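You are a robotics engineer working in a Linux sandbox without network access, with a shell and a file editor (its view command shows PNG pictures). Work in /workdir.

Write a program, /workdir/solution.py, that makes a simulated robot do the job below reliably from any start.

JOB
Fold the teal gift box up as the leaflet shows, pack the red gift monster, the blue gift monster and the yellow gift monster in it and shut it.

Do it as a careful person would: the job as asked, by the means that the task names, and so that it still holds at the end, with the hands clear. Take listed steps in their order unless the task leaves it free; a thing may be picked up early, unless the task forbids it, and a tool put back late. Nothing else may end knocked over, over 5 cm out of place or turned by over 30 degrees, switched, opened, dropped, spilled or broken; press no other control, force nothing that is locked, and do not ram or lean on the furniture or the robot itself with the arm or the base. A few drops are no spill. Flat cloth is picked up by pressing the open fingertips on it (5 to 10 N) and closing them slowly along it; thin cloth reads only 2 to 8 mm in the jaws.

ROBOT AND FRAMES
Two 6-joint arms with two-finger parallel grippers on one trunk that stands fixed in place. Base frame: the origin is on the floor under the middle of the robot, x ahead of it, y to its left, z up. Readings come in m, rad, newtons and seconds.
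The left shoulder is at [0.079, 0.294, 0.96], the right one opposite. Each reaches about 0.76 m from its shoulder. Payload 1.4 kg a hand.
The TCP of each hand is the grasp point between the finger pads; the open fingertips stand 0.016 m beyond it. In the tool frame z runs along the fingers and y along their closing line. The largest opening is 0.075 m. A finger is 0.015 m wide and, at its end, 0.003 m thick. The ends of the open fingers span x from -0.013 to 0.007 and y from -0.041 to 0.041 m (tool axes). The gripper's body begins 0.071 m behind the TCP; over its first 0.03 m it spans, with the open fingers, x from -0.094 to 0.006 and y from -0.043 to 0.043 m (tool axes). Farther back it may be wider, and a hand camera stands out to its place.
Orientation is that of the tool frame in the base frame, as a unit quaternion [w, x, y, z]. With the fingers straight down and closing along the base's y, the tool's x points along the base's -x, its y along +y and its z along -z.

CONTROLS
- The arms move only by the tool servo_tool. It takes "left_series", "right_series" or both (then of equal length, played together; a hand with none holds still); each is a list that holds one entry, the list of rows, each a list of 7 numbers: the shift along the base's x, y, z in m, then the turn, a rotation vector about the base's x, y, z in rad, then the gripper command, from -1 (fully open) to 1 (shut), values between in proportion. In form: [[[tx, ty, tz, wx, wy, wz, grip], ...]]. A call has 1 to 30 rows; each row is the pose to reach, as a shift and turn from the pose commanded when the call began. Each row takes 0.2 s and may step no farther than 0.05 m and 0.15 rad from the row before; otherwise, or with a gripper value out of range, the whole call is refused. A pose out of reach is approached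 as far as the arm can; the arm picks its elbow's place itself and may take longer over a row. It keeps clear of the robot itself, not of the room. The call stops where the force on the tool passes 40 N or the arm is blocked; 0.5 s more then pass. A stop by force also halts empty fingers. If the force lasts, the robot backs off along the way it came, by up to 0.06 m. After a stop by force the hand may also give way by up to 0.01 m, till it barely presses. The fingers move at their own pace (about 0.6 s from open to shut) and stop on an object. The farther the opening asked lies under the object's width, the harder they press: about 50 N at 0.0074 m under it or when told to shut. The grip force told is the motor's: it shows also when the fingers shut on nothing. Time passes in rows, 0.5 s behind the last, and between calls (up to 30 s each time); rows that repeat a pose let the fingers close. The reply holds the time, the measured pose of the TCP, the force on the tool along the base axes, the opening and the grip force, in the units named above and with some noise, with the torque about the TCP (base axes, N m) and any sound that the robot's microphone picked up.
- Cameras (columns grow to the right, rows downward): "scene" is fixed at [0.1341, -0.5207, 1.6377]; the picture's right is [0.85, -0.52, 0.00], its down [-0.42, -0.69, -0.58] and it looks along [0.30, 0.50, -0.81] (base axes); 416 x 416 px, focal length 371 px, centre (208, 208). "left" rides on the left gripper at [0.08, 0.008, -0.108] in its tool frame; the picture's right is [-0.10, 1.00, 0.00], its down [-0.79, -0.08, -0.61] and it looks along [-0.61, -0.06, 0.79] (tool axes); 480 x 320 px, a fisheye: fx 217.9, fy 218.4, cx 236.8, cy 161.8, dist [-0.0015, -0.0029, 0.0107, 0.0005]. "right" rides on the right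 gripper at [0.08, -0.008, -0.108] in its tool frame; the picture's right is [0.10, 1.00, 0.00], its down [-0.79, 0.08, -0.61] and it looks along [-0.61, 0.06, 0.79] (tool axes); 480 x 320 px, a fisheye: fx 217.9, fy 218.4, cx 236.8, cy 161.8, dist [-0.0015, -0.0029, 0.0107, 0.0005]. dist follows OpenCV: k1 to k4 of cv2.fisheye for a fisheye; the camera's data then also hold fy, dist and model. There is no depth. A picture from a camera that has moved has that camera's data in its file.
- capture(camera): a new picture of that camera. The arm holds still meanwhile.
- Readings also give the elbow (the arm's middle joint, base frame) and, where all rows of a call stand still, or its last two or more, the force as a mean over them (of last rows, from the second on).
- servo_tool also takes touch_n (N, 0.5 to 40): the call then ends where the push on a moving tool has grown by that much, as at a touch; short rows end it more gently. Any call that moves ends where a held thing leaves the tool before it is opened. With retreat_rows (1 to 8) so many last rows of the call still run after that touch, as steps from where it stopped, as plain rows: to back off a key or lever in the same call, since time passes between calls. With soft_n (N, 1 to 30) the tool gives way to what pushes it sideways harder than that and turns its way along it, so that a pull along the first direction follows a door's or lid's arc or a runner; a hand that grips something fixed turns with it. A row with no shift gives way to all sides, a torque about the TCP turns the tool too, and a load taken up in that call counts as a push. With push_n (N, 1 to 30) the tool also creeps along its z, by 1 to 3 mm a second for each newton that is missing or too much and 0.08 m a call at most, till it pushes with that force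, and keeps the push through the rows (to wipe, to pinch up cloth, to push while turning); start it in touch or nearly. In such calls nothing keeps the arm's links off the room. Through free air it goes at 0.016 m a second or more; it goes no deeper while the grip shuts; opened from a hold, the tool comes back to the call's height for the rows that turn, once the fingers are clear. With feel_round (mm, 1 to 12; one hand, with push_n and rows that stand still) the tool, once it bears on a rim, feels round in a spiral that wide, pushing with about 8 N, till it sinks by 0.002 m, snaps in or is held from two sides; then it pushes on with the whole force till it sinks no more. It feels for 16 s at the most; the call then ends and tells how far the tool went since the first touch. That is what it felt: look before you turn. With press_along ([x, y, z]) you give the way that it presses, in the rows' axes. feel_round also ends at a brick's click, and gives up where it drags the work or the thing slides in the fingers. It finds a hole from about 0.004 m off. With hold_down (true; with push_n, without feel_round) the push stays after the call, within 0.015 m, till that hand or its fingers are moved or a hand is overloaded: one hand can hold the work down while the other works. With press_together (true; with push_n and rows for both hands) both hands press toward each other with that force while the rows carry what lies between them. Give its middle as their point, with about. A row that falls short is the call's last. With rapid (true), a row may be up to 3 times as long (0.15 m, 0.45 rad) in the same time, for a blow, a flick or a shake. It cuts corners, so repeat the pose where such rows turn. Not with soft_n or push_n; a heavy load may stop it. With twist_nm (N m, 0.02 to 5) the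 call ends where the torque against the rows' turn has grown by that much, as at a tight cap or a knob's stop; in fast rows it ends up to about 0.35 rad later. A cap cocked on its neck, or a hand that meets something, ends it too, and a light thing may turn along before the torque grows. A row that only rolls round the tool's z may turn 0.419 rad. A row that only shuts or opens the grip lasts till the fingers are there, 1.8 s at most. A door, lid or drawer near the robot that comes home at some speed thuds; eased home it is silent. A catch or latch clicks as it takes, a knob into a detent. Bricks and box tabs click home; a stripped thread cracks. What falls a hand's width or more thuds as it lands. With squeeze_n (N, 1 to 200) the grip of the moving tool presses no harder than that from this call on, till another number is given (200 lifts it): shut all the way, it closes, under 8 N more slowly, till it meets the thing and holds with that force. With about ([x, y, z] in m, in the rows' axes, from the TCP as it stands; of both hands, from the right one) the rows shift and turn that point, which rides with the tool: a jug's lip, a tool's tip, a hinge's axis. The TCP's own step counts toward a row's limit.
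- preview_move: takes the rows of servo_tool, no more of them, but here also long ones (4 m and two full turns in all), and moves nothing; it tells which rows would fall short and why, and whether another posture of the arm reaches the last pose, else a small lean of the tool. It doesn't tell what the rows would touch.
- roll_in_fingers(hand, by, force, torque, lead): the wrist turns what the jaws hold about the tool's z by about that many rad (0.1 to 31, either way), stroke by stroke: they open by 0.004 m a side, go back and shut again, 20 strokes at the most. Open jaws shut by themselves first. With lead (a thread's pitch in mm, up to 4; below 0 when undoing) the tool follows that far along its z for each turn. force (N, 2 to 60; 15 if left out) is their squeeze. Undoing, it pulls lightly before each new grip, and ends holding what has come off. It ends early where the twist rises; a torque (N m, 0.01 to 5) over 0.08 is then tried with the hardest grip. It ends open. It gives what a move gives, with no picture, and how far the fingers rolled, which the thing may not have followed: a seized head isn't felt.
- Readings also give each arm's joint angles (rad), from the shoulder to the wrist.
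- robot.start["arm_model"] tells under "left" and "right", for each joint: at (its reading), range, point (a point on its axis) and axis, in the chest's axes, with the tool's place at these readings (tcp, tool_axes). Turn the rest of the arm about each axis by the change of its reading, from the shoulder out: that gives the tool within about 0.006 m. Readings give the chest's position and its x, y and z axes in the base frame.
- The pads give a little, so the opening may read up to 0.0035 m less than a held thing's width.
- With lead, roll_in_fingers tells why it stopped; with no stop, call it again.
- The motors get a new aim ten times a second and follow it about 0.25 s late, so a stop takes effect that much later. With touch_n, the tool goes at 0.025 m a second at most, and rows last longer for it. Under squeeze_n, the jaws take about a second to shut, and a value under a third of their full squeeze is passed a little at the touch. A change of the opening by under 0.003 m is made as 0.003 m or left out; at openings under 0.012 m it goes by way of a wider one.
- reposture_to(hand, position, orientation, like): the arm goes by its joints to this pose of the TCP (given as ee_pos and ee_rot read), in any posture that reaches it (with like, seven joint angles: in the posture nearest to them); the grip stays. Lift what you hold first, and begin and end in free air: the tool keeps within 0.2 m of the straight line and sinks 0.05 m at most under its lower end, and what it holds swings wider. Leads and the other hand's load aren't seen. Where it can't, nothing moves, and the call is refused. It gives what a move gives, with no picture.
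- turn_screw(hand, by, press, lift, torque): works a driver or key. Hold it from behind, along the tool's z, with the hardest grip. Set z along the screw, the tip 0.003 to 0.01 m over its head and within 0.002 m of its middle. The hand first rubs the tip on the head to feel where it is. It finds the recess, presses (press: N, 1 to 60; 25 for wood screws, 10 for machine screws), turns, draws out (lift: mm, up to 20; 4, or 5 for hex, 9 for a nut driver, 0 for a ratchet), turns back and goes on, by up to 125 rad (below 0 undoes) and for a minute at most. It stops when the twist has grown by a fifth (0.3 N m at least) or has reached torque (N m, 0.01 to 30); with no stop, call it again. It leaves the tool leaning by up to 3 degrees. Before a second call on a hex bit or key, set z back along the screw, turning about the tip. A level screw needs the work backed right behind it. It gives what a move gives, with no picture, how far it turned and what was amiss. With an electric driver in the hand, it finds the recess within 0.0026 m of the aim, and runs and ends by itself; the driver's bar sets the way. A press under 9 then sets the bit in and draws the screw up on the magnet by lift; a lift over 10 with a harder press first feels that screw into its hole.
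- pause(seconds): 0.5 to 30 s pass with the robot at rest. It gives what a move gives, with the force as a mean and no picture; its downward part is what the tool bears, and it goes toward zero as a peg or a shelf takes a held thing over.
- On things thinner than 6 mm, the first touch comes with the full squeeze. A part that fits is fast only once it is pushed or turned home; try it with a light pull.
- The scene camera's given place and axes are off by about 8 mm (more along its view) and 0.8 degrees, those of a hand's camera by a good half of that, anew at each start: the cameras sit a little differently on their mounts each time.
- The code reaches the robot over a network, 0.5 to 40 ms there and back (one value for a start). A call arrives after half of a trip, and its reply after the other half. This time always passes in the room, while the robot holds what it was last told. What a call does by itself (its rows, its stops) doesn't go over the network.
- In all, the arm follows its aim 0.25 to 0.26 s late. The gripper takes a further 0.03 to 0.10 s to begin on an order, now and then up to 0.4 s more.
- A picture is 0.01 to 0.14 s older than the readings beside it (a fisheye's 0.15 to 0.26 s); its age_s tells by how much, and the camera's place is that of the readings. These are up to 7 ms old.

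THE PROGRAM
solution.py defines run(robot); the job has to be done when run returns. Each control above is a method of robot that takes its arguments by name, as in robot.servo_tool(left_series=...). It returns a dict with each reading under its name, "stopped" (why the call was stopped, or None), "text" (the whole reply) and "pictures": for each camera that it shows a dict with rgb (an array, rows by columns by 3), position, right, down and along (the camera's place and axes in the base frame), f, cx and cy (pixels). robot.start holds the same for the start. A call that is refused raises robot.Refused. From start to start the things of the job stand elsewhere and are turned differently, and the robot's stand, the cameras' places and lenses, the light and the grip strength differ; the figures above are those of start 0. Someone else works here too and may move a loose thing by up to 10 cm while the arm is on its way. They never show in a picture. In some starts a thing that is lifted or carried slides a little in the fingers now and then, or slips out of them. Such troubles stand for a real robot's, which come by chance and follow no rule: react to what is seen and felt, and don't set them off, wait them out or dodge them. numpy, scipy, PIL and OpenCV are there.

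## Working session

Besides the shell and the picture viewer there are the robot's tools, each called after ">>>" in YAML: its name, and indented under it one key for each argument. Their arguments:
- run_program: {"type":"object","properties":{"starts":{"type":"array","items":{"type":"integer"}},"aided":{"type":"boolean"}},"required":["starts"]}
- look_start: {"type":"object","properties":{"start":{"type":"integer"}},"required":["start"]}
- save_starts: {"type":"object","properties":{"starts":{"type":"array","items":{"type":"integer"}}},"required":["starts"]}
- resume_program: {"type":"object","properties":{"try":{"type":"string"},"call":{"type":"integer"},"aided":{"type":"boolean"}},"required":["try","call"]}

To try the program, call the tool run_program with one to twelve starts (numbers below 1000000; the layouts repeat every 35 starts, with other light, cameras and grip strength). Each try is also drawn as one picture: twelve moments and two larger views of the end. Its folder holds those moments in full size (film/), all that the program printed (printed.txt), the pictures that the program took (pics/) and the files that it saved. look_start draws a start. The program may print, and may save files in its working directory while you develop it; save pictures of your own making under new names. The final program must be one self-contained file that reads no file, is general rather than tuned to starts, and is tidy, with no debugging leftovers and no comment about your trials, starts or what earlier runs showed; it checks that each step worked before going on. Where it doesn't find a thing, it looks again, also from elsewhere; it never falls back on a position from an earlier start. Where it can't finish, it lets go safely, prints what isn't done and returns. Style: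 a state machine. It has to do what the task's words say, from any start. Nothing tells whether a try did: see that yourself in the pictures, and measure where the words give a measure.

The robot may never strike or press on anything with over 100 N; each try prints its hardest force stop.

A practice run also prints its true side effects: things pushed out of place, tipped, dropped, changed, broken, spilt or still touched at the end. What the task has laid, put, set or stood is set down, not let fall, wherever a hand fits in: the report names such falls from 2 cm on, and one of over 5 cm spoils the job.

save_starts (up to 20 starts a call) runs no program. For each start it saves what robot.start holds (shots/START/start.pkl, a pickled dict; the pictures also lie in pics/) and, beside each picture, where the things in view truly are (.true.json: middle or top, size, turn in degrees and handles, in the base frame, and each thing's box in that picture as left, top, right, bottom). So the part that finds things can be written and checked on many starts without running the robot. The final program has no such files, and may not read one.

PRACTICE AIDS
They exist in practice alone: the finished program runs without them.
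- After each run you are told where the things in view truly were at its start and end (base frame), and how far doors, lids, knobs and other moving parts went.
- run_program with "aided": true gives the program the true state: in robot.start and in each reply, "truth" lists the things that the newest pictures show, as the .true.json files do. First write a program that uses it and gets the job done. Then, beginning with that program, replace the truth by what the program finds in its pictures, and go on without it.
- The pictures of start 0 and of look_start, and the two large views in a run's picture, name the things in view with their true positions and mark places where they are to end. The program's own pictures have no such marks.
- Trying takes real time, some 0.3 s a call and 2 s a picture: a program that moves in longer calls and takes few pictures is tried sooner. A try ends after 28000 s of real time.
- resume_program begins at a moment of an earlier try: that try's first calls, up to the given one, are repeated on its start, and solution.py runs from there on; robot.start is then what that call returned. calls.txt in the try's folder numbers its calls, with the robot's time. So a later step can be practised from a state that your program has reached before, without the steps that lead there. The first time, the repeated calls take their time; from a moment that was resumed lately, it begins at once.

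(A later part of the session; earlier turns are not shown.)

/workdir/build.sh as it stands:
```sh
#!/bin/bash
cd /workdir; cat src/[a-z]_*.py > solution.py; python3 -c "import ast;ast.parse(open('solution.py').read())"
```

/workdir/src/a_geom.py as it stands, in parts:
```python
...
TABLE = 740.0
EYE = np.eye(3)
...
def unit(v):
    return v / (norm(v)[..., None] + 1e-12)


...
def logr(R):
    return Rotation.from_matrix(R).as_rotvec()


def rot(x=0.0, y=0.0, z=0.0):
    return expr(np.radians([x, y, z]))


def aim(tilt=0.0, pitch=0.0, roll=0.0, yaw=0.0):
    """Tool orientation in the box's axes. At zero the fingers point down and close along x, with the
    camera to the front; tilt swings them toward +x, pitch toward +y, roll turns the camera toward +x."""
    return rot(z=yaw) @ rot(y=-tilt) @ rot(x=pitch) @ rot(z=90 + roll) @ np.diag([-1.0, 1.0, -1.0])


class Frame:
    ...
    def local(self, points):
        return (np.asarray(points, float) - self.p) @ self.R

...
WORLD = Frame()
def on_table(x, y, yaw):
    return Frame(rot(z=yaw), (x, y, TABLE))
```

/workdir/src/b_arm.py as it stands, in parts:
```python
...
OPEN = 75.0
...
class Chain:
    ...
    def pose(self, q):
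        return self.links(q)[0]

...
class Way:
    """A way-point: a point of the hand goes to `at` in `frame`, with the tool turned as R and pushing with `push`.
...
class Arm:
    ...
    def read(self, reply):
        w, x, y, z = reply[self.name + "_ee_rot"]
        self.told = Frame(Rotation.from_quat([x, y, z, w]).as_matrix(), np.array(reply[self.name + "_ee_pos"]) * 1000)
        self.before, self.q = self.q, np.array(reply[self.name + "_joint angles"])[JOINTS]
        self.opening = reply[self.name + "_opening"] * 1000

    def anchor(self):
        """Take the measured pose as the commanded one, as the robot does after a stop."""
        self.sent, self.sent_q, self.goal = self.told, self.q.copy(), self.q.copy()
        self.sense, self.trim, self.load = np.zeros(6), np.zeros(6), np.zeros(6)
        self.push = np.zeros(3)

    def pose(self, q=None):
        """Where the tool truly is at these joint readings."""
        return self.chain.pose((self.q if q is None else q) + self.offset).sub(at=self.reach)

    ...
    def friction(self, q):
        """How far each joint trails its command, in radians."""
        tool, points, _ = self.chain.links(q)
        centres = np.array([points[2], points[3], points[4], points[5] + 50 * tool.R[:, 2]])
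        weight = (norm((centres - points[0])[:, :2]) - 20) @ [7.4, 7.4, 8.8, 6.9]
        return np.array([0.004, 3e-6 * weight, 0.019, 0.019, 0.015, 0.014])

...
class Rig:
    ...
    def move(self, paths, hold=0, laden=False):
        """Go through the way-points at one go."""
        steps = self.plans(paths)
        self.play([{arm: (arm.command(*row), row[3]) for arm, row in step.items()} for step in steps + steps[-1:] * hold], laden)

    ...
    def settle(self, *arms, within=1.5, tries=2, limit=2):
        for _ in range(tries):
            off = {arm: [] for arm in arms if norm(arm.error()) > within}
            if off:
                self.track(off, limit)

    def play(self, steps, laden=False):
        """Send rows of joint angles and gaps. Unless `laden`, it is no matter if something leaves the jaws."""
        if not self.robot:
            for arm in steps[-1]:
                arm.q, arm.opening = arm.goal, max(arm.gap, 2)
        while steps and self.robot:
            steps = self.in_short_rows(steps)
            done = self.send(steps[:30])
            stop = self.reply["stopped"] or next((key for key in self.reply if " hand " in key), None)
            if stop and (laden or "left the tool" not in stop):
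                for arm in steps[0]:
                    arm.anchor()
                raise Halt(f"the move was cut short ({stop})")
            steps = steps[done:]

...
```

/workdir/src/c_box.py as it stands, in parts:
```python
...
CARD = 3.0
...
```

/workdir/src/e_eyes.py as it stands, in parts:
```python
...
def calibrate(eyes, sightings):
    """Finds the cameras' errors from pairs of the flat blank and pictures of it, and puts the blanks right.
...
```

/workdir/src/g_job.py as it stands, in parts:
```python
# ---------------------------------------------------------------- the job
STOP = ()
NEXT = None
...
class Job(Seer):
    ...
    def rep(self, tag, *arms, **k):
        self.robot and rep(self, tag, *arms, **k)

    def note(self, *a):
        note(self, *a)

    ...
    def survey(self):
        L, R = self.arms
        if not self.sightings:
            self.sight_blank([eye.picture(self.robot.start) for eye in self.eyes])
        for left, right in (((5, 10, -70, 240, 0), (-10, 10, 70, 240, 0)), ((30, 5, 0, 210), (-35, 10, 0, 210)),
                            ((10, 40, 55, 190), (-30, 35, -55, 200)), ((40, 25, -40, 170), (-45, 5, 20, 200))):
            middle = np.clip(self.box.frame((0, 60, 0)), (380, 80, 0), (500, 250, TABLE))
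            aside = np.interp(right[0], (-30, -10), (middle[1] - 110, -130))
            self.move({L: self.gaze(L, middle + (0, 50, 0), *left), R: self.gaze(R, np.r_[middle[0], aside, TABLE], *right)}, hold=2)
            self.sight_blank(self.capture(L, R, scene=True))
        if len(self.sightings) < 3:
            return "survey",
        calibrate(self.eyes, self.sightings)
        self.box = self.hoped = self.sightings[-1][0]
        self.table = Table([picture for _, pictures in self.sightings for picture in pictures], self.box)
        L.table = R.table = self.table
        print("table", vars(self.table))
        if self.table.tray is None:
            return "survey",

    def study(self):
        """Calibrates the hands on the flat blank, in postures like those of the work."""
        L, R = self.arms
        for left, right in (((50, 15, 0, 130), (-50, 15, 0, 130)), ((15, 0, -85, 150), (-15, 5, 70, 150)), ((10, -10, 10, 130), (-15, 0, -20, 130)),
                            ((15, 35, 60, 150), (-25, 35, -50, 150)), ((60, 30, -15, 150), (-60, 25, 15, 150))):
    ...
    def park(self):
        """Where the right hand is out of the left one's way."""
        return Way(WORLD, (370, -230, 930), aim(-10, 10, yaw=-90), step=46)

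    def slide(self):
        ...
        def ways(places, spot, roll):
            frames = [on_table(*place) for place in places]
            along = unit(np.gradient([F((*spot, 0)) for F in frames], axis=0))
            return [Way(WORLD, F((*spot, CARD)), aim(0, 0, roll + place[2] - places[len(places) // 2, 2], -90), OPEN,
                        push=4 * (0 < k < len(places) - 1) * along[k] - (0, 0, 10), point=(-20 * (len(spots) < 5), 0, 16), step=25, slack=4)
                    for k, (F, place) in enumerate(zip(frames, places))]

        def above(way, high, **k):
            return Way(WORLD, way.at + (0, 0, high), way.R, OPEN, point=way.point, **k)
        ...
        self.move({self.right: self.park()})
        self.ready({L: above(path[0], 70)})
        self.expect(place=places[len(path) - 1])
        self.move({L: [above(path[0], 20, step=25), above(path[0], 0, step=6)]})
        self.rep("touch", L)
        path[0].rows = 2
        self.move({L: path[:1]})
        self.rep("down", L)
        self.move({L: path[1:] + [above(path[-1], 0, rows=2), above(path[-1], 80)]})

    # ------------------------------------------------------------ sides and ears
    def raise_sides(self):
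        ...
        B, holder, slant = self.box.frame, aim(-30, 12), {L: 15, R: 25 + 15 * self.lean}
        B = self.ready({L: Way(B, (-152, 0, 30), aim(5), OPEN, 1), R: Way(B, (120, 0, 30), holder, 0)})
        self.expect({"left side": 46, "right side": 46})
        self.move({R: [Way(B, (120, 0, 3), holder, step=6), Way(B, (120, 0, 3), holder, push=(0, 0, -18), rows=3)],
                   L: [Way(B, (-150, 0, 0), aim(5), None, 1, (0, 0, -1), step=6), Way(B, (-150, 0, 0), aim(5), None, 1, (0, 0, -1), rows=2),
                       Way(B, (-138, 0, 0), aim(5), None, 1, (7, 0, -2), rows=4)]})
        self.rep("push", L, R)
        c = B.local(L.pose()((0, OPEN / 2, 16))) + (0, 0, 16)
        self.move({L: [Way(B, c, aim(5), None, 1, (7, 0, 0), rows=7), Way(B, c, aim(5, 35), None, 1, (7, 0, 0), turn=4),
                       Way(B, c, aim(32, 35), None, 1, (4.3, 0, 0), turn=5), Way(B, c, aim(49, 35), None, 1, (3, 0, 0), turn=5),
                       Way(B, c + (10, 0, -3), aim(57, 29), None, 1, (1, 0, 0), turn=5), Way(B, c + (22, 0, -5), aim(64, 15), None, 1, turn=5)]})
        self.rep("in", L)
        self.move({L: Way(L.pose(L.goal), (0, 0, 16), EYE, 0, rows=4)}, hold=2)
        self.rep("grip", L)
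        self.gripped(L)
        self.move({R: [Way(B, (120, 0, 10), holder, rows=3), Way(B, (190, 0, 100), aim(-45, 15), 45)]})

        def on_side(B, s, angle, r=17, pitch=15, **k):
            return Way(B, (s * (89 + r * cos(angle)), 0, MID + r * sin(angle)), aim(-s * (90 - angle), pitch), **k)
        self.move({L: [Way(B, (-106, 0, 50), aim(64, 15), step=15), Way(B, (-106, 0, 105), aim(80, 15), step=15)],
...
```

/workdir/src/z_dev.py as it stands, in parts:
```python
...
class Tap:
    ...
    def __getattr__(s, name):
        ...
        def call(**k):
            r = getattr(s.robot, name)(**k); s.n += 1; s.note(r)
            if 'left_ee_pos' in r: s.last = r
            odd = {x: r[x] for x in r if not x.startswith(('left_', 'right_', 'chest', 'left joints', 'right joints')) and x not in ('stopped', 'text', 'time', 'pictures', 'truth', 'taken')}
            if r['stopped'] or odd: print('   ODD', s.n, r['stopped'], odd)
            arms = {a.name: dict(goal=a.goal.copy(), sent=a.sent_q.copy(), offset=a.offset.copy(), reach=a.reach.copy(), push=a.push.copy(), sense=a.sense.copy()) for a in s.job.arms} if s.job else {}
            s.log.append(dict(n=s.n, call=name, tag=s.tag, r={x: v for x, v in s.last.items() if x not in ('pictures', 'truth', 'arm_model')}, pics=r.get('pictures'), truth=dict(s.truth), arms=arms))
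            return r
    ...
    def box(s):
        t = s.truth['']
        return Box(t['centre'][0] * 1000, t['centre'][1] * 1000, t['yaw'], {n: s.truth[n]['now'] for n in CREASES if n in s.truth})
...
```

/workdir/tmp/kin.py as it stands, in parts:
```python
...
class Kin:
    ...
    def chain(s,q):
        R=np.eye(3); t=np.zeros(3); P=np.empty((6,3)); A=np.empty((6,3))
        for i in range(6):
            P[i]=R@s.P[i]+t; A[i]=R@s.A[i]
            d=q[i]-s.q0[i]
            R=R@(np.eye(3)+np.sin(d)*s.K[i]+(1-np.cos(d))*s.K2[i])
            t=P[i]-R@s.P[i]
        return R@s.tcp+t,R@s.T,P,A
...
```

```bash
cd /workdir; python3 - <<'E'
import re
def sub(f,a,b,n=1):
    s=open(f).read(); assert s.count(a)>=1,(f,a); assert n!=1 or s.count(a)==1,(f,a,s.count(a)); open(f,'w').write(s.replace(a,b))
sub('src/b_arm.py','''        self.sent, self.sent_q, self.goal = self.told, self.q.copy(), self.q.copy()
        self.sense, self.trim, self.load = np.zeros(6), np.zeros(6), np.zeros(6)
        self.push = np.zeros(3)
''','''        self.sent, self.sent_q = self.told, self.q.copy()
        self.relax()

    def relax(self):
        """Give up the goal and any push; the next move begins where the tool is."""
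        self.goal, self.push = self.q.copy(), np.zeros(3)
        self.sense, self.trim, self.load = np.zeros(6), np.zeros(6), np.zeros(6)
''')
sub('src/b_arm.py','''                for arm in steps[0]:
                    arm.anchor()
                raise''','''                raise''')
sub('src/g_job.py','''            arm.anchor()
        for back, up''','''            arm.relax()
        for back, up''')
sub('src/g_job.py','''        self.move({L: path[1:] + [above(path[-1], 0, rows=2), above(path[-1], 80)]})
''','''        self.move({L: path[1:]})
        F = on_table(*places[len(path) - 1])
        for _ in range(4):
            self.rep(f"slid yaw {np.degrees(logr(L.pose().R @ L.pose(L.goal).R.T)).round(1)} goal {places[len(path) - 1].round()}", L, F=F)
            self.settle(L, within=4, tries=1, limit=8)
        L.relax()
        self.move({L: [Way(L.pose(), (0, 0, 16), EYE, rows=2), above(path[-1], 80)]})
''')
sub('src/g_job.py',"push=4 * (0 < k < len(places) - 1) * along[k]","push=4 * (k > 0) * along[k]")
sub('src/g_job.py','''        calibrate(self.eyes, self.sightings)
        self.note("calibrated", self.sightings[-1][0], [])
''','''        calibrate(self.eyes, self.sightings)
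        self.note("calibrated", self.sightings[-1][0], [])
        B = self.sightings[-1][0].frame
        for tilt, pitch, roll, gap in (10, 8, 0, 0), (45, 20, 0, 0), (0, 15, -70, 0), (5, 10, 0, OPEN):
            def at(arm, z, force=0, **k):
                return Way(B, (80 * arm.side, 0, z), aim(-arm.side * tilt, pitch, -arm.side * roll), gap, push=(0, 0, -force), slack=30, **k)
            self.move({arm: at(arm, 40) for arm in self.arms})
            for force in 3, 10:
                self.move({arm: [at(arm, CARD, force, step=8)] for arm in self.arms}, hold=1)
                print("   feel", tilt, pitch, roll, gap, force, [round(float(a.chain.pose(a.q + a.offset)(list(product((-6, 7), (-gap / 2 - 2.5, gap / 2 + 2.5), [16])))[:, 2].min() - TABLE - CARD), 1) for a in self.arms])
            self.move({arm: at(arm, 40) for arm in self.arms})
''')
sub('src/g_job.py','''        self.move({L: [Way(B, c, aim(5), None, 1, (7, 0, 0), rows=7), Way(B, c, aim(5, 35), None, 1, (7, 0, 0), turn=4),
                       Way(B, c, aim(32, 35), None, 1, (4.3, 0, 0), turn=5), Way(B, c, aim(49, 35), None, 1, (3, 0, 0), turn=5),
                       Way(B, c + (10, 0, -3), aim(57, 29), None, 1, (1, 0, 0), turn=5), Way(B, c + (22, 0, -5), aim(64, 15), None, 1, turn=5)]})
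''','''        for way in [Way(B, c, aim(5), None, 1, (7, 0, 0), rows=7), Way(B, c, aim(5, 35), None, 1, (7, 0, 0), turn=4),
                       Way(B, c, aim(32, 35), None, 1, (4.3, 0, 0), turn=5), Way(B, c, aim(49, 35), None, 1, (3, 0, 0), turn=5),
                       Way(B, c + (10, 0, -3), aim(57, 29), None, 1, (1, 0, 0), turn=5), Way(B, c + (22, 0, -5), aim(64, 15), None, 1, turn=5)]:
            self.move({L: way})
            self.rep(f"scoop {B.local(L.pose()((0, OPEN / 2, 16))).round()}", L)
''')
sub('src/g_job.py',"STOP = ()","STOP = ('press_side',)")
E
sh build.sh; python3 -c "import solution" && echo ok
```

```text
ok
```

```bash
cd /workdir; grep -h "ODD" runs/*/out.txt | sed 's/[0-9][0-9.]*/N/g' | cut -c1-330 | sort | uniq -c | sort -rn | head -20
```

```text
     79    ODD N None {'taken': ''}
      4    ODD N None {'stops so far': 'N, the hardest at N N'}
      2 ODD None {'left hand out of reach, approached as far as the arm can': 'row N (row N: joint N at its end (N is at the shoulder); short by N m and N rad)'}
      2    ODD N stopped in row N (right hand): the held thing left the tool; the commanded pose is now the measured one {}
      2    ODD N stopped in row N (right hand): the arm was blocked (hand on something outside); the commanded pose is now the measured one {'stops so far': N, 'stopped in row N (right hand)': 'the arm was blocked (hand on something outside); the commanded pose is now the measured one'}
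      2    ODD N None {'the left forearm leant on something, up to N N': ''}
      2    ODD N None {'left hand out of reach, approached as far as the arm can': "row N (row N: the arm would meet the robot's body; short by N m and N rad)"}
      1 ODD stopped in row N (right hand): the force on the tool passed its limit at N N (the readings are from after the stop); the commanded pose is now the measured one {}
      1 ODD stopped in row N (left hand): the force on the tool passed its limit at N N (the readings are from after the stop); the commanded pose is now the measured one {}
      1    ODD N stopped in row N (right hand): the held thing left the tool; the commanded pose is now the measured one {'stopped in row N (right hand)': 'the held thing left the tool; the commanded pose is now the measured one'}
      1    ODD N stopped in row N (right hand): the force on the tool passed its limit at N N (the readings are from after the stop); the commanded pose is now the measured one {'stops so far': 'N, the hardest at N N', 'stopped in row N (right hand)': 'the force on the tool passed its limit at N N (the readings are from after the stop);
      1    ODD N stopped in row N (right hand): the arm was blocked; the commanded pose is now the measured one {'stops so far': N, 'stopped in row N (right hand)': 'the arm was blocked; the commanded pose is now the measured one'}
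      1    ODD N stopped in row N (right hand): the arm was blocked (hand on something outside); the commanded pose is now the measured one {} time: N
      1    ODD N stopped in row N (left hand): the held thing left the tool; the commanded pose is now the measured one {'stopped in row N (left hand)': 'the held thing left the tool; the commanded pose is now the measured one'}
      1    ODD N stopped in row N (left hand): the force on the tool passed its limit at N N (the readings are from after the stop); the commanded pose is now the measured one {} time: N
      1    ODD N stopped in row N (left hand): the force on the tool passed its limit at N N (the readings are from after the stop); the commanded pose is now the measured one {}
      1    ODD N stopped in row N (left hand): the force on the tool passed its limit at N N (the readings are from after the stop); the commanded pose is now the measured one {'stops so far': 'N, the hardest at N N', 'stopped in row N (left hand)': 'the force on the tool passed its limit at N N (the readings are from after the stop); t
      1    ODD N stopped in row N (left hand): the arm was blocked; the commanded pose is now the measured one {}
      1    ODD N stopped in row N (left hand): the arm was blocked; the commanded pose is now the measured one {'the left forearm leant on something, up to N N': '', 'stops so far': N, 'stopped in row N (left hand)': 'the arm was blocked; the commanded pose is now the measured one'}
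      1    ODD N None {'the right forearm leant on something, up to N N': ''}
```

>>> run_program:
  starts: [13,2]
  aided: true

```text
start 13: the program ran to its end; ended at 118 s after 90 calls; force stops 0; side effects: none; picture: runs/073_start13/film.png
truly, at the start (base frame, m): teal gift box middle [0.441, 0.059, 0.741], turned -70.0 degrees; gift monster middle [0.573, -0.158, 0.76], turned -166.0 degrees; teal gift box inside top [0.442, 0.059, 0.743], turned -70.0 degrees; gift monster middle [0.593, -0.237, 0.759], turned -166.0 degrees; gift monster middle [0.613, -0.314, 0.76], turned -166.0 degrees; teal gift box inner wall middle [0.296, 0.005, 0.741], turned to -0.0 degrees (shut 90.0, open 0.0); teal gift box wall top middle [0.322, 0.015, 0.741], turned to -0.0 degrees (shut 90.0, open 0.0); teal gift box left front ear middle [0.308, 0.131, 0.741], turned to -0.0 degrees (shut 90.0, open 0.0); teal gift box front wall middle [0.348, 0.025, 0.741], turned to -0.0 degrees (shut 90.0, open 0.0); teal gift box right front ear middle [0.386, -0.082, 0.741], turned to -0.0 degrees (shut 90.0, open 0.0); teal gift box left side middle [0.401, 0.165, 0.741], turned to 0.0 degrees (shut 90.0, open 0.0); teal gift box right side middle [0.48, -0.048, 0.741], turned to 0.0 degrees (shut 90.0, open 0.0); gift tray middle [0.593, -0.236, 0.745], turned -166.0 degrees; teal gift box left back ear middle [0.494, 0.199, 0.741], turned to 0.0 degrees (shut 90.0, open 0.0); teal gift box back wall middle [0.533, 0.093, 0.741], turned to -0.0 degrees (shut 90.0, open 0.0); teal gift box right back ear middle [0.572, -0.014, 0.741], turned to 0.0 degrees (shut 90.0, open 0.0)
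truly, at the end (base frame, m): teal gift box middle [0.43, 0.1, 0.741], turned -75.0 degrees; gift monster middle [0.573, -0.158, 0.76], turned -166.0 degrees; teal gift box inside top [0.431, 0.101, 0.743], turned -75.0 degrees; gift monster middle [0.593, -0.237, 0.759], turned -166.0 degrees; gift monster middle [0.613, -0.314, 0.76], turned -166.0 degrees; teal gift box left side middle [0.4, 0.21, 0.742], turned to 0.2 degrees (shut 90.0, open 0.0); teal gift box right front ear middle [0.363, -0.036, 0.742], turned to 0.0 degrees (shut 90.0, open 0.0); teal gift box right side middle [0.46, -0.009, 0.742], turned to 0.1 degrees (shut 90.0, open 0.0); teal gift box left back ear middle [0.495, 0.236, 0.742], turned to 0.1 degrees (shut 90.0, open 0.0); teal gift box left front ear middle [0.303, 0.183, 0.742], turned to 0.0 degrees (shut 90.0, open 0.0); teal gift box front wall middle [0.334, 0.074, 0.742], turned to 0.0 degrees (shut 90.0, open 0.0); teal gift box wall top middle [0.308, 0.067, 0.742], turned to -0.0 degrees (shut 90.0, open 0.0); teal gift box inner wall middle [0.281, 0.06, 0.742], turned to -0.0 degrees (shut 90.0, open 0.0); teal gift box back wall middle [0.525, 0.126, 0.742], turned to 0.0 degrees (shut 90.0, open 0.0); teal gift box right back ear middle [0.554, 0.017, 0.742], turned to 0.1 degrees (shut 90.0, open 0.0); teal gift box left lid wing middle [0.591, 0.251, 0.742], turned to 0.0 degrees (shut 90.0, open 0.0)
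truly, parts that move: teal gift box inner wall turns from 90 (shut) to 0 (open) degrees: -0 at the start, -0 to -0 on the way, -0 at the end; teal gift box wall top turns from 90 (shut) to 0 (open) degrees: -0 at the start, -0 to -0 on the way, -0 at the end; teal gift box left front ear turns from 90 (shut) to 0 (open) degrees: -0 at the start, -0 to -0 on the way, 0 at the end; teal gift box front wall turns from 90 (shut) to 0 (open) degrees: -0 at the start, -0 to -0 on the way, 0 at the end; teal gift box right front ear turns from 90 (shut) to 0 (open) degrees: -0 at the start, -0 to -0 on the way, 0 at the end; teal gift box left side turns from 90 (shut) to 0 (open) degrees: 0 at the start, 0 to 0.2 on the way, 0.2 at the end; teal gift box right side turns from 90 (shut) to 0 (open) degrees: 0 at the start, 0 to 0.1 on the way, 0.1 at the end; teal gift box left back ear turns from 90 (shut) to 0 (open) degrees: 0 at the start, 0 to 0.1 on the way, 0.1 at the end

start 2: the program ran to its end; ended at 77 s after 61 calls; force stops 0; side effects: none; picture: runs/073_start2/film.png
truly, at the start (base frame, m): teal gift box middle [0.359, 0.087, 0.741], turned 20.0 degrees; gift monster middle [0.224, -0.223, 0.76], turned -69.0 degrees; teal gift box inside top [0.358, 0.089, 0.743], turned 20.0 degrees; gift monster middle [0.3, -0.194, 0.759], turned -69.0 degrees; gift monster middle [0.374, -0.164, 0.76], turned -69.0 degrees; gift tray middle [0.299, -0.194, 0.745], turned -69.0 degrees; teal gift box back wall middle [0.324, 0.18, 0.741], turned to -0.0 degrees (shut 90.0, open 0.0); teal gift box left side middle [0.252, 0.047, 0.741], turned to 0.0 degrees (shut 90.0, open 0.0); teal gift box left back ear middle [0.218, 0.139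, 0.741], turned to 0.0 degrees (shut 90.0, open 0.0); teal gift box front wall middle [0.393, -0.006, 0.741], turned to -0.0 degrees (shut 90.0, open 0.0); teal gift box inner wall middle [0.413, -0.057, 0.741], turned to -0.0 degrees (shut 90.0, open 0.0); teal gift box left front ear middle [0.287, -0.046, 0.741], turned to -0.0 degrees (shut 90.0, open 0.0); teal gift box right side middle [0.465, 0.127, 0.741], turned to 0.0 degrees (shut 90.0, open 0.0); teal gift box wall top middle [0.403, -0.032, 0.741], turned to -0.0 degrees (shut 90.0, open 0.0); teal gift box right back ear middle [0.431, 0.219, 0.741], turned to 0.0 degrees (shut 90.0, open 0.0); teal gift box lid middle [0.291, 0.267, 0.741], turned to 0.0 degrees (shut 90.0, open 0.0)
truly, at the end (base frame, m): teal gift box middle [0.387, 0.109, 0.742], turned -6.0 degrees; gift monster middle [0.224, -0.223, 0.76], turned -69.0 degrees; teal gift box inside top [0.387, 0.111, 0.743], turned -6.0 degrees; gift monster middle [0.3, -0.194, 0.759], turned -69.0 degrees; gift monster middle [0.374, -0.164, 0.76], turned -69.0 degrees; teal gift box wall top middle [0.374, -0.017, 0.742], turned to 0.0 degrees (shut 90.0, open 0.0); teal gift box inner wall middle [0.371, -0.044, 0.742], turned to 0.0 degrees (shut 90.0, open 0.0); teal gift box front wall middle [0.376, 0.011, 0.742], turned to 0.0 degrees (shut 90.0, open 0.0); teal gift box lid middle [0.406, 0.3, 0.742], turned to -0.0 degrees (shut 90.0, open 0.0); teal gift box back wall middle [0.397, 0.207, 0.742], turned to 0.0 degrees (shut 90.0, open 0.0); teal gift box left front ear middle [0.263, 0.021, 0.742], turned to 0.0 degrees (shut 90.0, open 0.0); teal gift box left lid wing middle [0.304, 0.314, 0.742], turned to 0.2 degrees (shut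 90.0, open 0.0); teal gift box left back ear middle [0.284, 0.218, 0.742], turned to 0.3 degrees (shut 90.0, open 0.0); teal gift box right front ear middle [0.489, -0.002, 0.742], turned to 0.0 degrees (shut 90.0, open 0.0); teal gift box lid flap middle [0.416, 0.389, 0.741], turned to 0.0 degrees (shut 90.0, open 0.0); teal gift box right lid wing middle [0.509, 0.293, 0.742], turned to 0.3 degrees (shut 90.0, open 0.0)
truly, parts that move: teal gift box back wall turns from 90 (shut) to 0 (open) degrees: -0 at the start, -0 to 0.1 on the way, 0 at the end; teal gift box left side turns from 90 (shut) to 0 (open) degrees: 0 at the start, 0 to 0.3 on the way, 0.3 at the end; teal gift box left back ear turns from 90 (shut) to 0 (open) degrees: 0 at the start, 0 to 0.3 on the way, 0.3 at the end; teal gift box front wall turns from 90 (shut) to 0 (open) degrees: -0 at the start, -0 to -0 on the way, 0 at the end; teal gift box inner wall turns from 90 (shut) to 0 (open) degrees: -0 at the start, -0 to -0 on the way, 0 at the end; teal gift box left front ear turns from 90 (shut) to 0 (open) degrees: -0 at the start, -0 to -0 on the way, 0 at the end; teal gift box right side turns from 90 (shut) to 0 (open) degrees: 0 at the start, 0 to 0.4 on the way, 0.4 at the end; teal gift box wall top turns from 90 (shut) to 0 (open) degrees: -0 at the start, -0 to -0 on the way, 0 at the end
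```

```bash
cd /workdir; cat runs/073_start13/out.txt | cut -c1-170 | tail -62;  cat runs/073_start2/out.txt | cut -c1-170 | sed -n 7,30p
```

```text
 26 slid yaw [ 0.1  0.8 -0.1] goal [412. 130. -83.]: L tip(2 20 5) err(2 0 2) F(-4 -0 -12) g74.6 | box [429 101 741] -75 t0 
 26 slid yaw [ 0.1  0.8 -0.1] goal [412. 130. -83.]: L tip(2 20 5) err(2 0 2) F(-4 -0 -12) g74.6 | box [429 101 741] -75 t0 
 30 LOOK [-4.7 -2.4  0.3] 137393 0  | box [429 101 741] -75 t0 
== study after call 30 t=37.8
 33 SIGHT [-4.  -1.1  0.5] 77569 26  | 
 36 SIGHT [-4.9 -1.9  0.7] 127176 0  | 
 39 SIGHT [-6.5 -2.2  0.6] 126275 2  | 
 42 SIGHT [-7.5 -2.6  0.3] 99938 0  | 
 45 SIGHT [-3.1 -1.7 -0.3] 45152 5  | 
    [ -8.5  -4.4  14.7   4.9  -3.5 -12.5   2.8  -2.2  -8.2  -9.4  -0.3  -1.9]
    [-18.5   7.2   7.2   3.8 -35.9  23.5  -0.8   1.8   4.5  -0.9   0.6   1.7]
    [ 0.   0.   0.   0.   0.   0.  -6.5  4.7 -1.4  7.5 -3.7 -3. ]
    chi [[9, 7, 0], [2, 1, 0], [6, 1, 0], [1, 3, 0], [3, 1, 0], [2, 10], [2, 1], [5, 3], [3, 2], [6, 1]]
 45 CALIBRATED [-4.8  0.9  0.8] 0 0  | 
   feel 10 8 0 0 3 [-3.5, -4.8]
   feel 10 8 0 0 10 [-4.3, -6.2]
   feel 45 20 0 0 3 [-2.8, -4.3]
   feel 45 20 0 0 10 [-4.7, -7.2]
   ODD 54 stopped in row 11 (left hand): the arm was blocked (arm near the other arm); the commanded pose is now the measured one {'left hand out of reach, approached as 
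   HALT 54 the move was cut short (stopped in row 11 (left hand): the arm was blocked (arm near the other arm); the commanded pose is now the measured one)
   ODD 55 None {'stops so far': 1}
   ODD 56 None {'stops so far': 1}
   ODD 57 None {'stops so far': 1}
   ODD 58 None {'stops so far': 1}
 60 LOOK [-2.9  2.   0.5] 130883 19  | box [430 101 741] -75 t0 
== study after call 60 t=77.2
   ODD 61 None {'stops so far': 1}
 63 SIGHT [-5.3  0.5  0.3] 75610 27  | 
   ODD 64 None {'stops so far': 1}
 66 SIGHT [-4.   0.7  0.7] 128076 0  | 
   ODD 67 None {'stops so far': 1}
 69 SIGHT [-5.1  0.2  0.8] 125634 2  | 
   ODD 70 None {'stops so far': 1}
 72 SIGHT [-6.6  0.3  0.8] 98346 0  | 
   ODD 73 None {'stops so far': 1}
 75 SIGHT [-5.7 -1.5  0.4] 44263 13  | 
    [ -7.6  -2.3  12.9   5.1  -4.  -13.1   2.6  -2.2  -8.4 -10.5   1.3  -2. ]
    [-18.8   6.2   7.7   4.4 -35.5  22.4  -0.8   1.7   5.4  -1.    1.5   0.5]
    [ 0.   0.   0.   0.   0.   0.  -6.4  4.6 -1.2  7.6 -3.9 -3.6]
    chi [[8, 9, 0], [4, 2, 0], [6, 1, 0], [1, 5, 0], [3, 1, 0], [2, 15], [2, 1], [4, 1], [4, 2], [5, 1], [5, 1], [2, 4], [8, 9], [2, 5], [3, 2]]
 75 CALIBRATED [-5.1  0.6  0.9] 0 0  | 
   ODD 76 None {'stops so far': 1}
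   ODD 77 None {'stops so far': 1}
   feel 10 8 0 0 3 [-3.7, -4.0]
   ODD 78 None {'stops so far': 1}
   feel 10 8 0 0 10 [-4.5, -5.9]
   ODD 79 None {'stops so far': 1}
   ODD 80 None {'stops so far': 1}
   ODD 81 None {'stops so far': 1}
   feel 45 20 0 0 3 [-3.2, -5.1]
   ODD 82 None {'stops so far': 1}
   feel 45 20 0 0 10 [-5.3, -6.3]
   ODD 83 None {'stops so far': 1}
   ODD 84 None {'left hand out of reach, approached as far as the arm can': 'row 11 (row 11: the arm would meet the other arm; short by 0.001 m and 0.14 rad)', 'right han
   HALT 84 the move was cut short (left hand out of reach, approached as far as the arm can)
   ODD 85 None {'stops so far': 1}
   ODD 86 None {'stops so far': 1}
   ODD 87 None {'stops so far': 1}
   ODD 88 None {'stops so far': 1}
 90 LOOK [2.6 3.2 0. ] 124466 44  | box [430 100 741] -75 t0 
== study after call 90 t=117.5
== END ('study',) after call 90 t=117.5 real=222 cpu=17 box [430 100 741] -75 t0 
table {'tray': array([ 305., -200.,   24.]), 'edge': np.int64(160), 'wall': np.int64(720), 'leaflet': np.int64(720)}
 19 LOOK [-4.2  1.9  2.4] 158520 195  | box [359  87 741] 20 t0 
== slide after call 19 t=19.0
 22 READY [-2.7  2.8  2.7] 58943 423  | 
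 23 touch: L tip(-6 22 9) err(-5 2 6) F(1 -1 -1) g74.6 | box [359  87 741] 20 t0 
 24 down: L tip(-7 23 7) err(-5 3 4) F(1 -0 -11) g74.4 | box [359  87 741] 20 t0 
 25 slid yaw [2.1 2.5 2.7] goal [382. 130. -83.]: L tip(-10 10 7) err(-10 -9 4) F(4 4 -13) g74.8 | box [377 107 741] 4 t0 
 26 slid yaw [ 1.5  1.7 -0.1] goal [382. 130. -83.]: L tip(-9 12 7) err(-8 -7 4) F(5 5 -14) g74.9 | box [377 107 741] 4 t0 
 27 slid yaw [ 1.7  2.4 -0.9] goal [382. 130. -83.]: L tip(-8 13 6) err(-7 -7 3) F(5 6 -21) g74.9 | box [377 107 741] 4 t0 
 28 slid yaw [ 1.3  1.6 -0.5] goal [382. 130. -83.]: L tip(-8 13 7) err(-8 -7 4) F(5 6 -18) g74.9 | box [377 107 741] 4 t0 
 33 LOOK [-1.2 -0.5  1.2] 156195 242  | box [377 107 741] 4 t0 
== slide after call 33 t=40.1
 36 READY [0.4 2.6 2. ] 58099 829  | 
 37 touch: L tip(-7 19 8) err(-5 2 5) F(1 -0 -1) g74.6 | box [377 107 741] 4 t0 
 38 down: L tip(-7 19 7) err(-5 1 4) F(1 -0 -10) g74.5 | box [377 107 741] 4 t0 
 39 slid yaw [-1.6 -1.5  1.4] goal [382. 130. -83.]: L tip(8 28 8) err(7 7 5) F(1 4 -12) g74.8 | box [382 107 741] 0 t0 
 40 slid yaw [-1.4 -1.5  0. ] goal [382. 130. -83.]: L tip(7 28 7) err(7 7 4) F(-1 4 -13) g74.9 | box [382 107 741] 0 t0 
 41 slid yaw [-1.4 -1.5 -0.2] goal [382. 130. -83.]: L tip(8 27 7) err(7 7 4) F(-2 4 -15) g74.8 | box [382 107 741] 0 t0 
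 42 slid yaw [-1.2 -1.1  0.1] goal [382. 130. -83.]: L tip(5 26 6) err(4 6 3) F(-3 3 -15) g74.8 | box [382 107 741] 0 t0 
 47 LOOK [-2.1 -0.1  1.3] 160134 193  | box [382 107 742] 0 t0 
== slide after call 47 t=58.9
 50 READY [-1.1  3.   2.2] 58236 832  | 
 51 touch: L tip(-6 16 8) err(-5 -1 5) F(1 -0 -1) g74.6 | box [382 107 741] 0 t0 
 52 down: L tip(-7 17 7) err(-6 0 4) F(1 -0 -10) g74.5 | box [382 107 741] 0 t0 
```

```bash
cd /workdir; ls old old/*; grep -n -A32 "def slide\|def drag" old/src_closed/g_job.py | cut -c1-200 | head -70; head -12 runs/018_start13/out.txt | cut -c1-200;  sed -n 8,16p runs/073_start13/out.txt | cut -c1-200
```

```text
old:
src
src_closed
src_pre_vision

old/src:
arm.py
exp1.py
exp10.py
exp2.py
exp3.py
exp4.py
exp5.py
exp6.py
exp7.py
exp8.py
exp9.py
kin.py

old/src_closed:
a_geom.py
b_arm.py
c_box.py
e_job.py
z_dev.py

old/src_pre_vision:
a_geom.py
b_arm.py
c_box.py
d_sight.py
e_eyes.py
f_table.py
g_job.py
z_dev.py
== drag after call 0 t=0.0
  3 down: L tip(-42 -3 1) err(-2 -2 -2) F(-0 0 -9) g74.6 | box [441  59 741] -70 t0 
  4 dragged: L tip(-85 6 3) err(-2 -4 -0) F(-5 0 -10) g74.9 | box [416 127 741] -77 t0 
  5 up: L tip(-78 17 43) err(4 7 -0) F(-0 -1 -2) g74.9 | box [416 127 741] -77 t0 
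  6 down: L tip(-40 -3 1) err(-0 -3 -2) F(-0 0 -9) g74.9 | box [416 127 741] -77 t0 
  7 dragged: L tip(-55 1 2) err(-2 -3 -1) F(-5 0 -8) g74.9 | box [411 157 741] -81 t0 
  8 up: L tip(-50 8 44) err(3 4 1) F(-1 -1 1) g74.9 | box [411 157 741] -81 t0 
== scoop after call 8 t=15.0
 10 push: L tip(-101 -2 3) err(-0 -2 -0) F(7 0 -4) g74.9 R tip(121 -11 -1) err(1 -10 -4) F(1 0 -16) g0.0 | box [411 157 742] -81 t0 
 12 in: L tip(-105 0 41) err(-5 3 -3) F(2 -0 -0) g74.9 | box [412 157 750] -81 t5 LS=2 RS=5
 13 grip: L tip(-106 -1 42) err(-4 2 -1) F(2 1 -1) g2.0 | box [412 155 761] -81 t13 BW=3 LS=13 RS=12
== raise_sides after call 14 t=32.1
 19 LOOK [-10.2  -3.8   0.8] 131008 0  | box [441  59 741] -70 t0 
== slide after call 19 t=23.2
 22 READY [-10.4   0.4   0.6] 52523 3  | 
 23 touch: L tip(2 15 7) err(-2 -3 4) F(1 0 -4) g74.9 | box [441  59 741] -70 t0 
 24 down: L tip(1 15 6) err(-3 -3 3) F(0 0 -11) g74.9 | box [441  59 741] -70 t0 
 25 slid yaw [ 0.  -1.4  1.3] goal [412. 130. -83.]: L tip(3 21 7) err(3 1 4) F(-4 -0 -7) g74.9 | box [429 100 741] -74 t0 
 26 slid yaw [ 0.1  0.8 -0.1] goal [412. 130. -83.]: L tip(2 20 5) err(2 0 2) F(-4 -0 -12) g74.6 | box [429 101 741] -75 t0 
 26 slid yaw [ 0.1  0.8 -0.1] goal [412. 130. -83.]: L tip(2 20 5) err(2 0 2) F(-4 -0 -12) g74.6 | box [429 101 741] -75 t0 
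 26 slid yaw [ 0.1  0.8 -0.1] goal [412. 130. -83.]: L tip(2 20 5) err(2 0 2) F(-4 -0 -12) g74.6 | box [429 101 741] -75 t0 grep: old/src_closed/g_job.py: No such file or directory
```

```bash
cd /workdir; cat > src/y_exp.py <<'E'


def experiment(self):
    L, t = self.left, self.robot
    self.move({self.right: self.park()})
    sign = 1
    for name, R, gap, force, step, turn in (("slow", aim(0, 0, 0, -90), OPEN, 10, 6, 0), ("hard", aim(0, 0, 0, -90), OPEN, 20, 25, 0), ("light", aim(0, 0, 0, -90), OPEN, 4, 25, 0),
            ("pitch+", aim(0, 25, 0, -90), OPEN, 10, 25, 0), ("pitch-", aim(0, -15, 0, -90), OPEN, 10, 25, 0), ("closed", aim(0, 0, 0, -90), 0, 10, 25, 0),
            ("across", aim(0, 0, -90, -90), OPEN, 10, 25, 0), ("closed tilt", aim(40, 0, 0, -90), 0, 10, 25, 0), ("turn hard", aim(0, 0, 0, -90), OPEN, 22, 25, 40), ("turn", aim(0, 0, 0, -90), OPEN, 10, 25, -40)):
        B = t.box().frame; p = B((0, 0, CARD)); d = np.array([0, sign * 70 * (not turn), 0]); sign = -sign
        def at(z=0, f=0, k=0, side=0, **kw): return Way(WORLD, p + k * d + (0, 0, z), rot(z=k * turn) @ R, gap, push=side * unit(d) - (0, 0, f), slack=30, **kw)
        self.move({L: [at(40), at(step=8), at(f=force, rows=2)]})
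        a, b = L.pose(), t.box().place
        self.move({L: at(f=force, k=1, side=0.5 * force, step=step)})
        f = L.force(L.sent_q - L.q - L.sense * L.friction(L.q))
        print(name, 'tip', (L.pose()((0, 0, 16)) - a((0, 0, 16))).round(), np.degrees(logr(L.pose().R @ a.R.T))[2].round(), 'box', (t.box().place - b).round(), 'F', f.round(1), t.last['left_wrist_force'])
        self.move({L: [at(k=1, rows=2), at(40, k=1)]})
    return "done",
Job.experiment = experiment; Job.FIRST = "experiment",
E
sh build.sh; python3 -c "import solution" && echo ok
```

```text
ok
```

>>> run_program:
  starts: [13]
  aided: true

```text
start 13: the program ran to its end; ended at 19 s after 13 calls; force stops 1, the hardest at 40 N; side effects: none; picture: runs/074_start13/film.png
truly, at the start (base frame, m): teal gift box middle [0.441, 0.059, 0.741], turned -70.0 degrees; gift monster middle [0.573, -0.158, 0.76], turned -166.0 degrees; teal gift box inside top [0.442, 0.059, 0.743], turned -70.0 degrees; gift monster middle [0.593, -0.237, 0.759], turned -166.0 degrees; gift monster middle [0.613, -0.314, 0.76], turned -166.0 degrees; teal gift box inner wall middle [0.296, 0.005, 0.741], turned to -0.0 degrees (shut 90.0, open 0.0); teal gift box wall top middle [0.322, 0.015, 0.741], turned to -0.0 degrees (shut 90.0, open 0.0); teal gift box left front ear middle [0.308, 0.131, 0.741], turned to -0.0 degrees (shut 90.0, open 0.0); teal gift box front wall middle [0.348, 0.025, 0.741], turned to -0.0 degrees (shut 90.0, open 0.0); teal gift box right front ear middle [0.386, -0.082, 0.741], turned to -0.0 degrees (shut 90.0, open 0.0); teal gift box left side middle [0.401, 0.165, 0.741], turned to 0.0 degrees (shut 90.0, open 0.0); teal gift box right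 side middle [0.48, -0.048, 0.741], turned to 0.0 degrees (shut 90.0, open 0.0); gift tray middle [0.593, -0.236, 0.745], turned -166.0 degrees; teal gift box left back ear middle [0.494, 0.199, 0.741], turned to 0.0 degrees (shut 90.0, open 0.0); teal gift box back wall middle [0.533, 0.093, 0.741], turned to -0.0 degrees (shut 90.0, open 0.0); teal gift box right back ear middle [0.572, -0.014, 0.741], turned to 0.0 degrees (shut 90.0, open 0.0)
truly, at the end (base frame, m): teal gift box middle [0.447, 0.056, 0.741], turned -70.0 degrees; gift monster middle [0.573, -0.158, 0.76], turned -166.0 degrees; teal gift box inside top [0.449, 0.057, 0.743], turned -70.0 degrees; gift monster middle [0.593, -0.237, 0.759], turned -166.0 degrees; gift monster middle [0.613, -0.314, 0.76], turned -166.0 degrees; teal gift box front wall middle [0.354, 0.022, 0.742], turned to 0.5 degrees (shut 90.0, open 0.0); teal gift box wall top middle [0.328, 0.012, 0.742], turned to 0.0 degrees (shut 90.0, open 0.0); teal gift box inner wall middle [0.302, 0.002, 0.742], turned to 0.0 degrees (shut 90.0, open 0.0); teal gift box left front ear middle [0.314, 0.128, 0.742], turned to 0.3 degrees (shut 90.0, open 0.0); teal gift box right front ear middle [0.393, -0.085, 0.742], turned to 0.3 degrees (shut 90.0, open 0.0); teal gift box left side middle [0.407, 0.163, 0.742], turned to 0.6 degrees (shut 90.0, open 0.0); teal gift box right side middle [0.486, -0.05, 0.742], turned to 0.6 degrees (shut 90.0, open 0.0); teal gift box left back ear middle [0.5, 0.197, 0.742], turned to 0.4 degrees (shut 90.0, open 0.0); teal gift box back wall middle [0.54, 0.09, 0.742], turned to 0.0 degrees (shut 90.0, open 0.0); teal gift box right back ear middle [0.579, -0.016, 0.742], turned to 0.4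 degrees (shut 90.0, open 0.0); teal gift box left lid wing middle [0.594, 0.221, 0.742], turned to 0.0 degrees (shut 90.0, open 0.0)
truly, parts that move: teal gift box inner wall turns from 90 (shut) to 0 (open) degrees: -0 at the start, -0 to -0 on the way, 0 at the end; teal gift box wall top turns from 90 (shut) to 0 (open) degrees: -0 at the start, -0 to -0 on the way, 0 at the end; teal gift box left front ear turns from 90 (shut) to 0 (open) degrees: -0 at the start, -0 to 0.3 on the way, 0.3 at the end; teal gift box front wall turns from 90 (shut) to 0 (open) degrees: -0 at the start, -0 to 0.5 on the way, 0.5 at the end; teal gift box right front ear turns from 90 (shut) to 0 (open) degrees: -0 at the start, -0 to 0.3 on the way, 0.3 at the end; teal gift box left side turns from 90 (shut) to 0 (open) degrees: 0 at the start, 0 to 0.6 on the way, 0.6 at the end; teal gift box right side turns from 90 (shut) to 0 (open) degrees: 0 at the start, 0 to 0.6 on the way, 0.6 at the end; teal gift box left back ear turns from 90 (shut) to 0 (open) degrees: 0 at the start, 0 to 0.4 on the way, 0.4 at the end
```

```bash
cd /workdir; cat runs/074_start13/out.txt | cut -c1-200
```

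```text
== experiment after call 0 t=0.0
slow tip [ 5. 68.  1.] 0.0 box [ 1. 55. -1.] F [ 0.1  5.1 -9. ] [3.1, -5.5, 9.6]
   ODD 6 stopped in row 3 (left hand): the force on the tool passed its limit at 40 N (the readings are from after the stop); the commanded pose is now the measured one {'stops so far': '1, the hardes
   HALT 6 the move was cut short (stopped in row 3 (left hand): the force on the tool passed its limit at 40 N (the readings are from after the stop); the commanded pose is now the measured one)
   ODD 7 None {'stops so far': '1, the hardest at 40 N'}
   ODD 8 None {'stops so far': '1, the hardest at 40 N'}
   ODD 9 None {'stops so far': '1, the hardest at 40 N'}
   ODD 10 None {'stops so far': '1, the hardest at 40 N'}
 13 LOOK [-0.2 -1.7  1.4] 227777 191 LS:7/1 LLW:4/0 | box [447  56 741] -70 t0 
Traceback (most recent call last):
  File "solution.py", line 1597, in run
    state = job.step(*state)
  File "solution.py", line 974, in step
    return getattr(self, state)(*about) or ("inspect",)
           ~~~~~~~~~~~~~~~~~~~~^^^^^^^^
  File "solution.py", line 1047, in inspect
    self.stage, self.goal = STAGES[step[0]], self.best_place()
                                             ~~~~~~~~~~~~~~~^^
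  File "solution.py", line 1034, in best_place
    costs = norm(shifts * (1, 0.7, 1.5)) + self.table.crowding(self.box, places)
                                           ^^^^^^^^^^^^^^^^^^^
AttributeError: 'NoneType' object has no attribute 'crowding'

13 box [447  56 741] -70 t0 
```

```bash
cd /workdir; python3 - <<'E'
s=open('src/y_exp.py').read()
s=s.replace('("slow", aim(0, 0, 0, -90), OPEN, 10, 6, 0), ("hard", aim(0, 0, 0, -90), OPEN, 20, 25, 0)','("fast", aim(0, 0, 0, -90), OPEN, 10, 25, 0), ("hard", aim(0, 0, 0, -90), OPEN, 17, 8, 0)').replace('OPEN, 22, 25, 40','OPEN, 17, 25, 40')
s=s.replace("self.move({L: at(f=force, k=1, side=0.5 * force, step=step)})","self.move({L: [at(f=force, side=0.4 * force, rows=3), at(f=force, k=1, side=0.5 * force, step=step, turn=4)]})")
s=s.replace("at(f=force, rows=2)","at(f=force, rows=4)")
open('src/y_exp.py','w').write(s)
s=open('src/z_dev.py').read()
s=s.replace("'pictures', 'truth', 'taken')","'pictures', 'truth', 'taken', 'stops so far')").replace("print('   ODD', s.n, r['stopped'], odd)","print('   ODD', s.n, str(r['stopped'] or odd)[:150])")
open('src/z_dev.py','w').write(s)
E
sh build.sh; python3 -c "import solution" && echo ok
```

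```text
ok
```

>>> run_program:
  starts: [13]
  aided: true

```text
start 13: the program ran to its end; ended at 32 s after 19 calls; force stops 1, the hardest at 40 N; side effects: none; picture: runs/075_start13/film.png
truly, at the start (base frame, m): teal gift box middle [0.441, 0.059, 0.741], turned -70.0 degrees; gift monster middle [0.573, -0.158, 0.76], turned -166.0 degrees; teal gift box inside top [0.442, 0.059, 0.743], turned -70.0 degrees; gift monster middle [0.593, -0.237, 0.759], turned -166.0 degrees; gift monster middle [0.613, -0.314, 0.76], turned -166.0 degrees; teal gift box inner wall middle [0.296, 0.005, 0.741], turned to -0.0 degrees (shut 90.0, open 0.0); teal gift box wall top middle [0.322, 0.015, 0.741], turned to -0.0 degrees (shut 90.0, open 0.0); teal gift box left front ear middle [0.308, 0.131, 0.741], turned to -0.0 degrees (shut 90.0, open 0.0); teal gift box front wall middle [0.348, 0.025, 0.741], turned to -0.0 degrees (shut 90.0, open 0.0); teal gift box right front ear middle [0.386, -0.082, 0.741], turned to -0.0 degrees (shut 90.0, open 0.0); teal gift box left side middle [0.401, 0.165, 0.741], turned to 0.0 degrees (shut 90.0, open 0.0); teal gift box right side middle [0.48, -0.048, 0.741], turned to 0.0 degrees (shut 90.0, open 0.0); gift tray middle [0.593, -0.236, 0.745], turned -166.0 degrees; teal gift box left back ear middle [0.494, 0.199, 0.741], turned to 0.0 degrees (shut 90.0, open 0.0); teal gift box back wall middle [0.533, 0.093, 0.741], turned to -0.0 degrees (shut 90.0, open 0.0); teal gift box right back ear middle [0.572, -0.014, 0.741], turned to 0.0 degrees (shut 90.0, open 0.0)
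truly, at the end (base frame, m): teal gift box middle [0.452, 0.043, 0.741], turned -70.0 degrees; gift monster middle [0.573, -0.158, 0.76], turned -166.0 degrees; teal gift box inside top [0.454, 0.044, 0.743], turned -70.0 degrees; gift monster middle [0.593, -0.237, 0.759], turned -166.0 degrees; gift monster middle [0.613, -0.314, 0.76], turned -166.0 degrees; teal gift box front wall middle [0.359, 0.01, 0.742], turned to 0.0 degrees (shut 90.0, open 0.0); teal gift box wall top middle [0.333, 0.001, 0.742], turned to -0.0 degrees (shut 90.0, open 0.0); teal gift box inner wall middle [0.307, -0.009, 0.742], turned to 0.0 degrees (shut 90.0, open 0.0); teal gift box left front ear middle [0.32, 0.116, 0.742], turned to 0.2 degrees (shut 90.0, open 0.0); teal gift box left side middle [0.414, 0.15, 0.742], turned to 0.4 degrees (shut 90.0, open 0.0); teal gift box right front ear middle [0.397, -0.097, 0.742], turned to 0.4 degrees (shut 90.0, open 0.0); teal gift box right side middle [0.491, -0.064, 0.742], turned to 0.5 degrees (shut 90.0, open 0.0); teal gift box back wall middle [0.545, 0.077, 0.742], turned to 0.0 degrees (shut 90.0, open 0.0); teal gift box left back ear middle [0.507, 0.183, 0.742], turned to 0.7 degrees (shut 90.0, open 0.0); teal gift box right back ear middle [0.583, -0.03, 0.742], turned to 0.6 degrees (shut 90.0, open 0.0); teal gift box left lid wing middle [0.601, 0.207, 0.742], turned to 0.1 degrees (shut 90.0, open 0.0)
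truly, parts that move: teal gift box inner wall turns from 90 (shut) to 0 (open) degrees: -0 at the start, -0 to -0 on the way, 0 at the end; teal gift box wall top turns from 90 (shut) to 0 (open) degrees: -0 at the start, -0 to -0 on the way, -0 at the end; teal gift box left front ear turns from 90 (shut) to 0 (open) degrees: -0 at the start, -0 to 0.3 on the way, 0.2 at the end; teal gift box front wall turns from 90 (shut) to 0 (open) degrees: -0 at the start, -0 to 0.2 on the way, 0 at the end; teal gift box right front ear turns from 90 (shut) to 0 (open) degrees: -0 at the start, -0 to 0.4 on the way, 0.4 at the end; teal gift box left side turns from 90 (shut) to 0 (open) degrees: 0 at the start, 0 to 0.4 on the way, 0.4 at the end; teal gift box right side turns from 90 (shut) to 0 (open) degrees: 0 at the start, 0 to 0.5 on the way, 0.5 at the end; teal gift box left back ear turns from 90 (shut) to 0 (open) degrees: 0 at the start, 0 to 0.7 on the way, 0.7 at the end
```

```bash
cd /workdir; cat runs/075_start13/out.txt | cut -c1-200
```

```text
== experiment after call 0 t=0.0
fast tip [ 5. 68.  1.] 1.0 box [-1. 42. -1.] F [ -0.    4.8 -13.1] [2.8, -5.4, 9.3]
hard tip [  8. -73.   2.] 1.0 box [  8. -52.   0.] F [ -0.3  -8.4 -21.6] [-2.9, 9.2, 21.2]
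light tip [ 1. 68.  1.] 1.0 box [-3. 31. -1.] F [ 0.6  2.5 -4.3] [3.4, -3.8, 4.3]
   ODD 12 stopped in row 6 (left hand): the force on the tool passed its limit at 40 N (the readings are from after the stop); the commanded pose is now the mea
   HALT 12 the move was cut short (stopped in row 6 (left hand): the force on the tool passed its limit at 40 N (the readings are from after the stop); the commanded pose is now the measured one)
 19 LOOK [-1.3 -1.4  0.3] 231556 276 LS:4/0 | box [452  43 741] -70 t0 
Traceback (most recent call last):
  File "solution.py", line 1597, in run
    state = job.step(*state)
  File "solution.py", line 974, in step
    return getattr(self, state)(*about) or ("inspect",)
           ~~~~~~~~~~~~~~~~~~~~^^^^^^^^
  File "solution.py", line 1047, in inspect
    self.stage, self.goal = STAGES[step[0]], self.best_place()
                                             ~~~~~~~~~~~~~~~^^
  File "solution.py", line 1034, in best_place
    costs = norm(shifts * (1, 0.7, 1.5)) + self.table.crowding(self.box, places)
                                           ^^^^^^^^^^^^^^^^^^^
AttributeError: 'NoneType' object has no attribute 'crowding'

19 box [452  43 741] -70 t0 
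```

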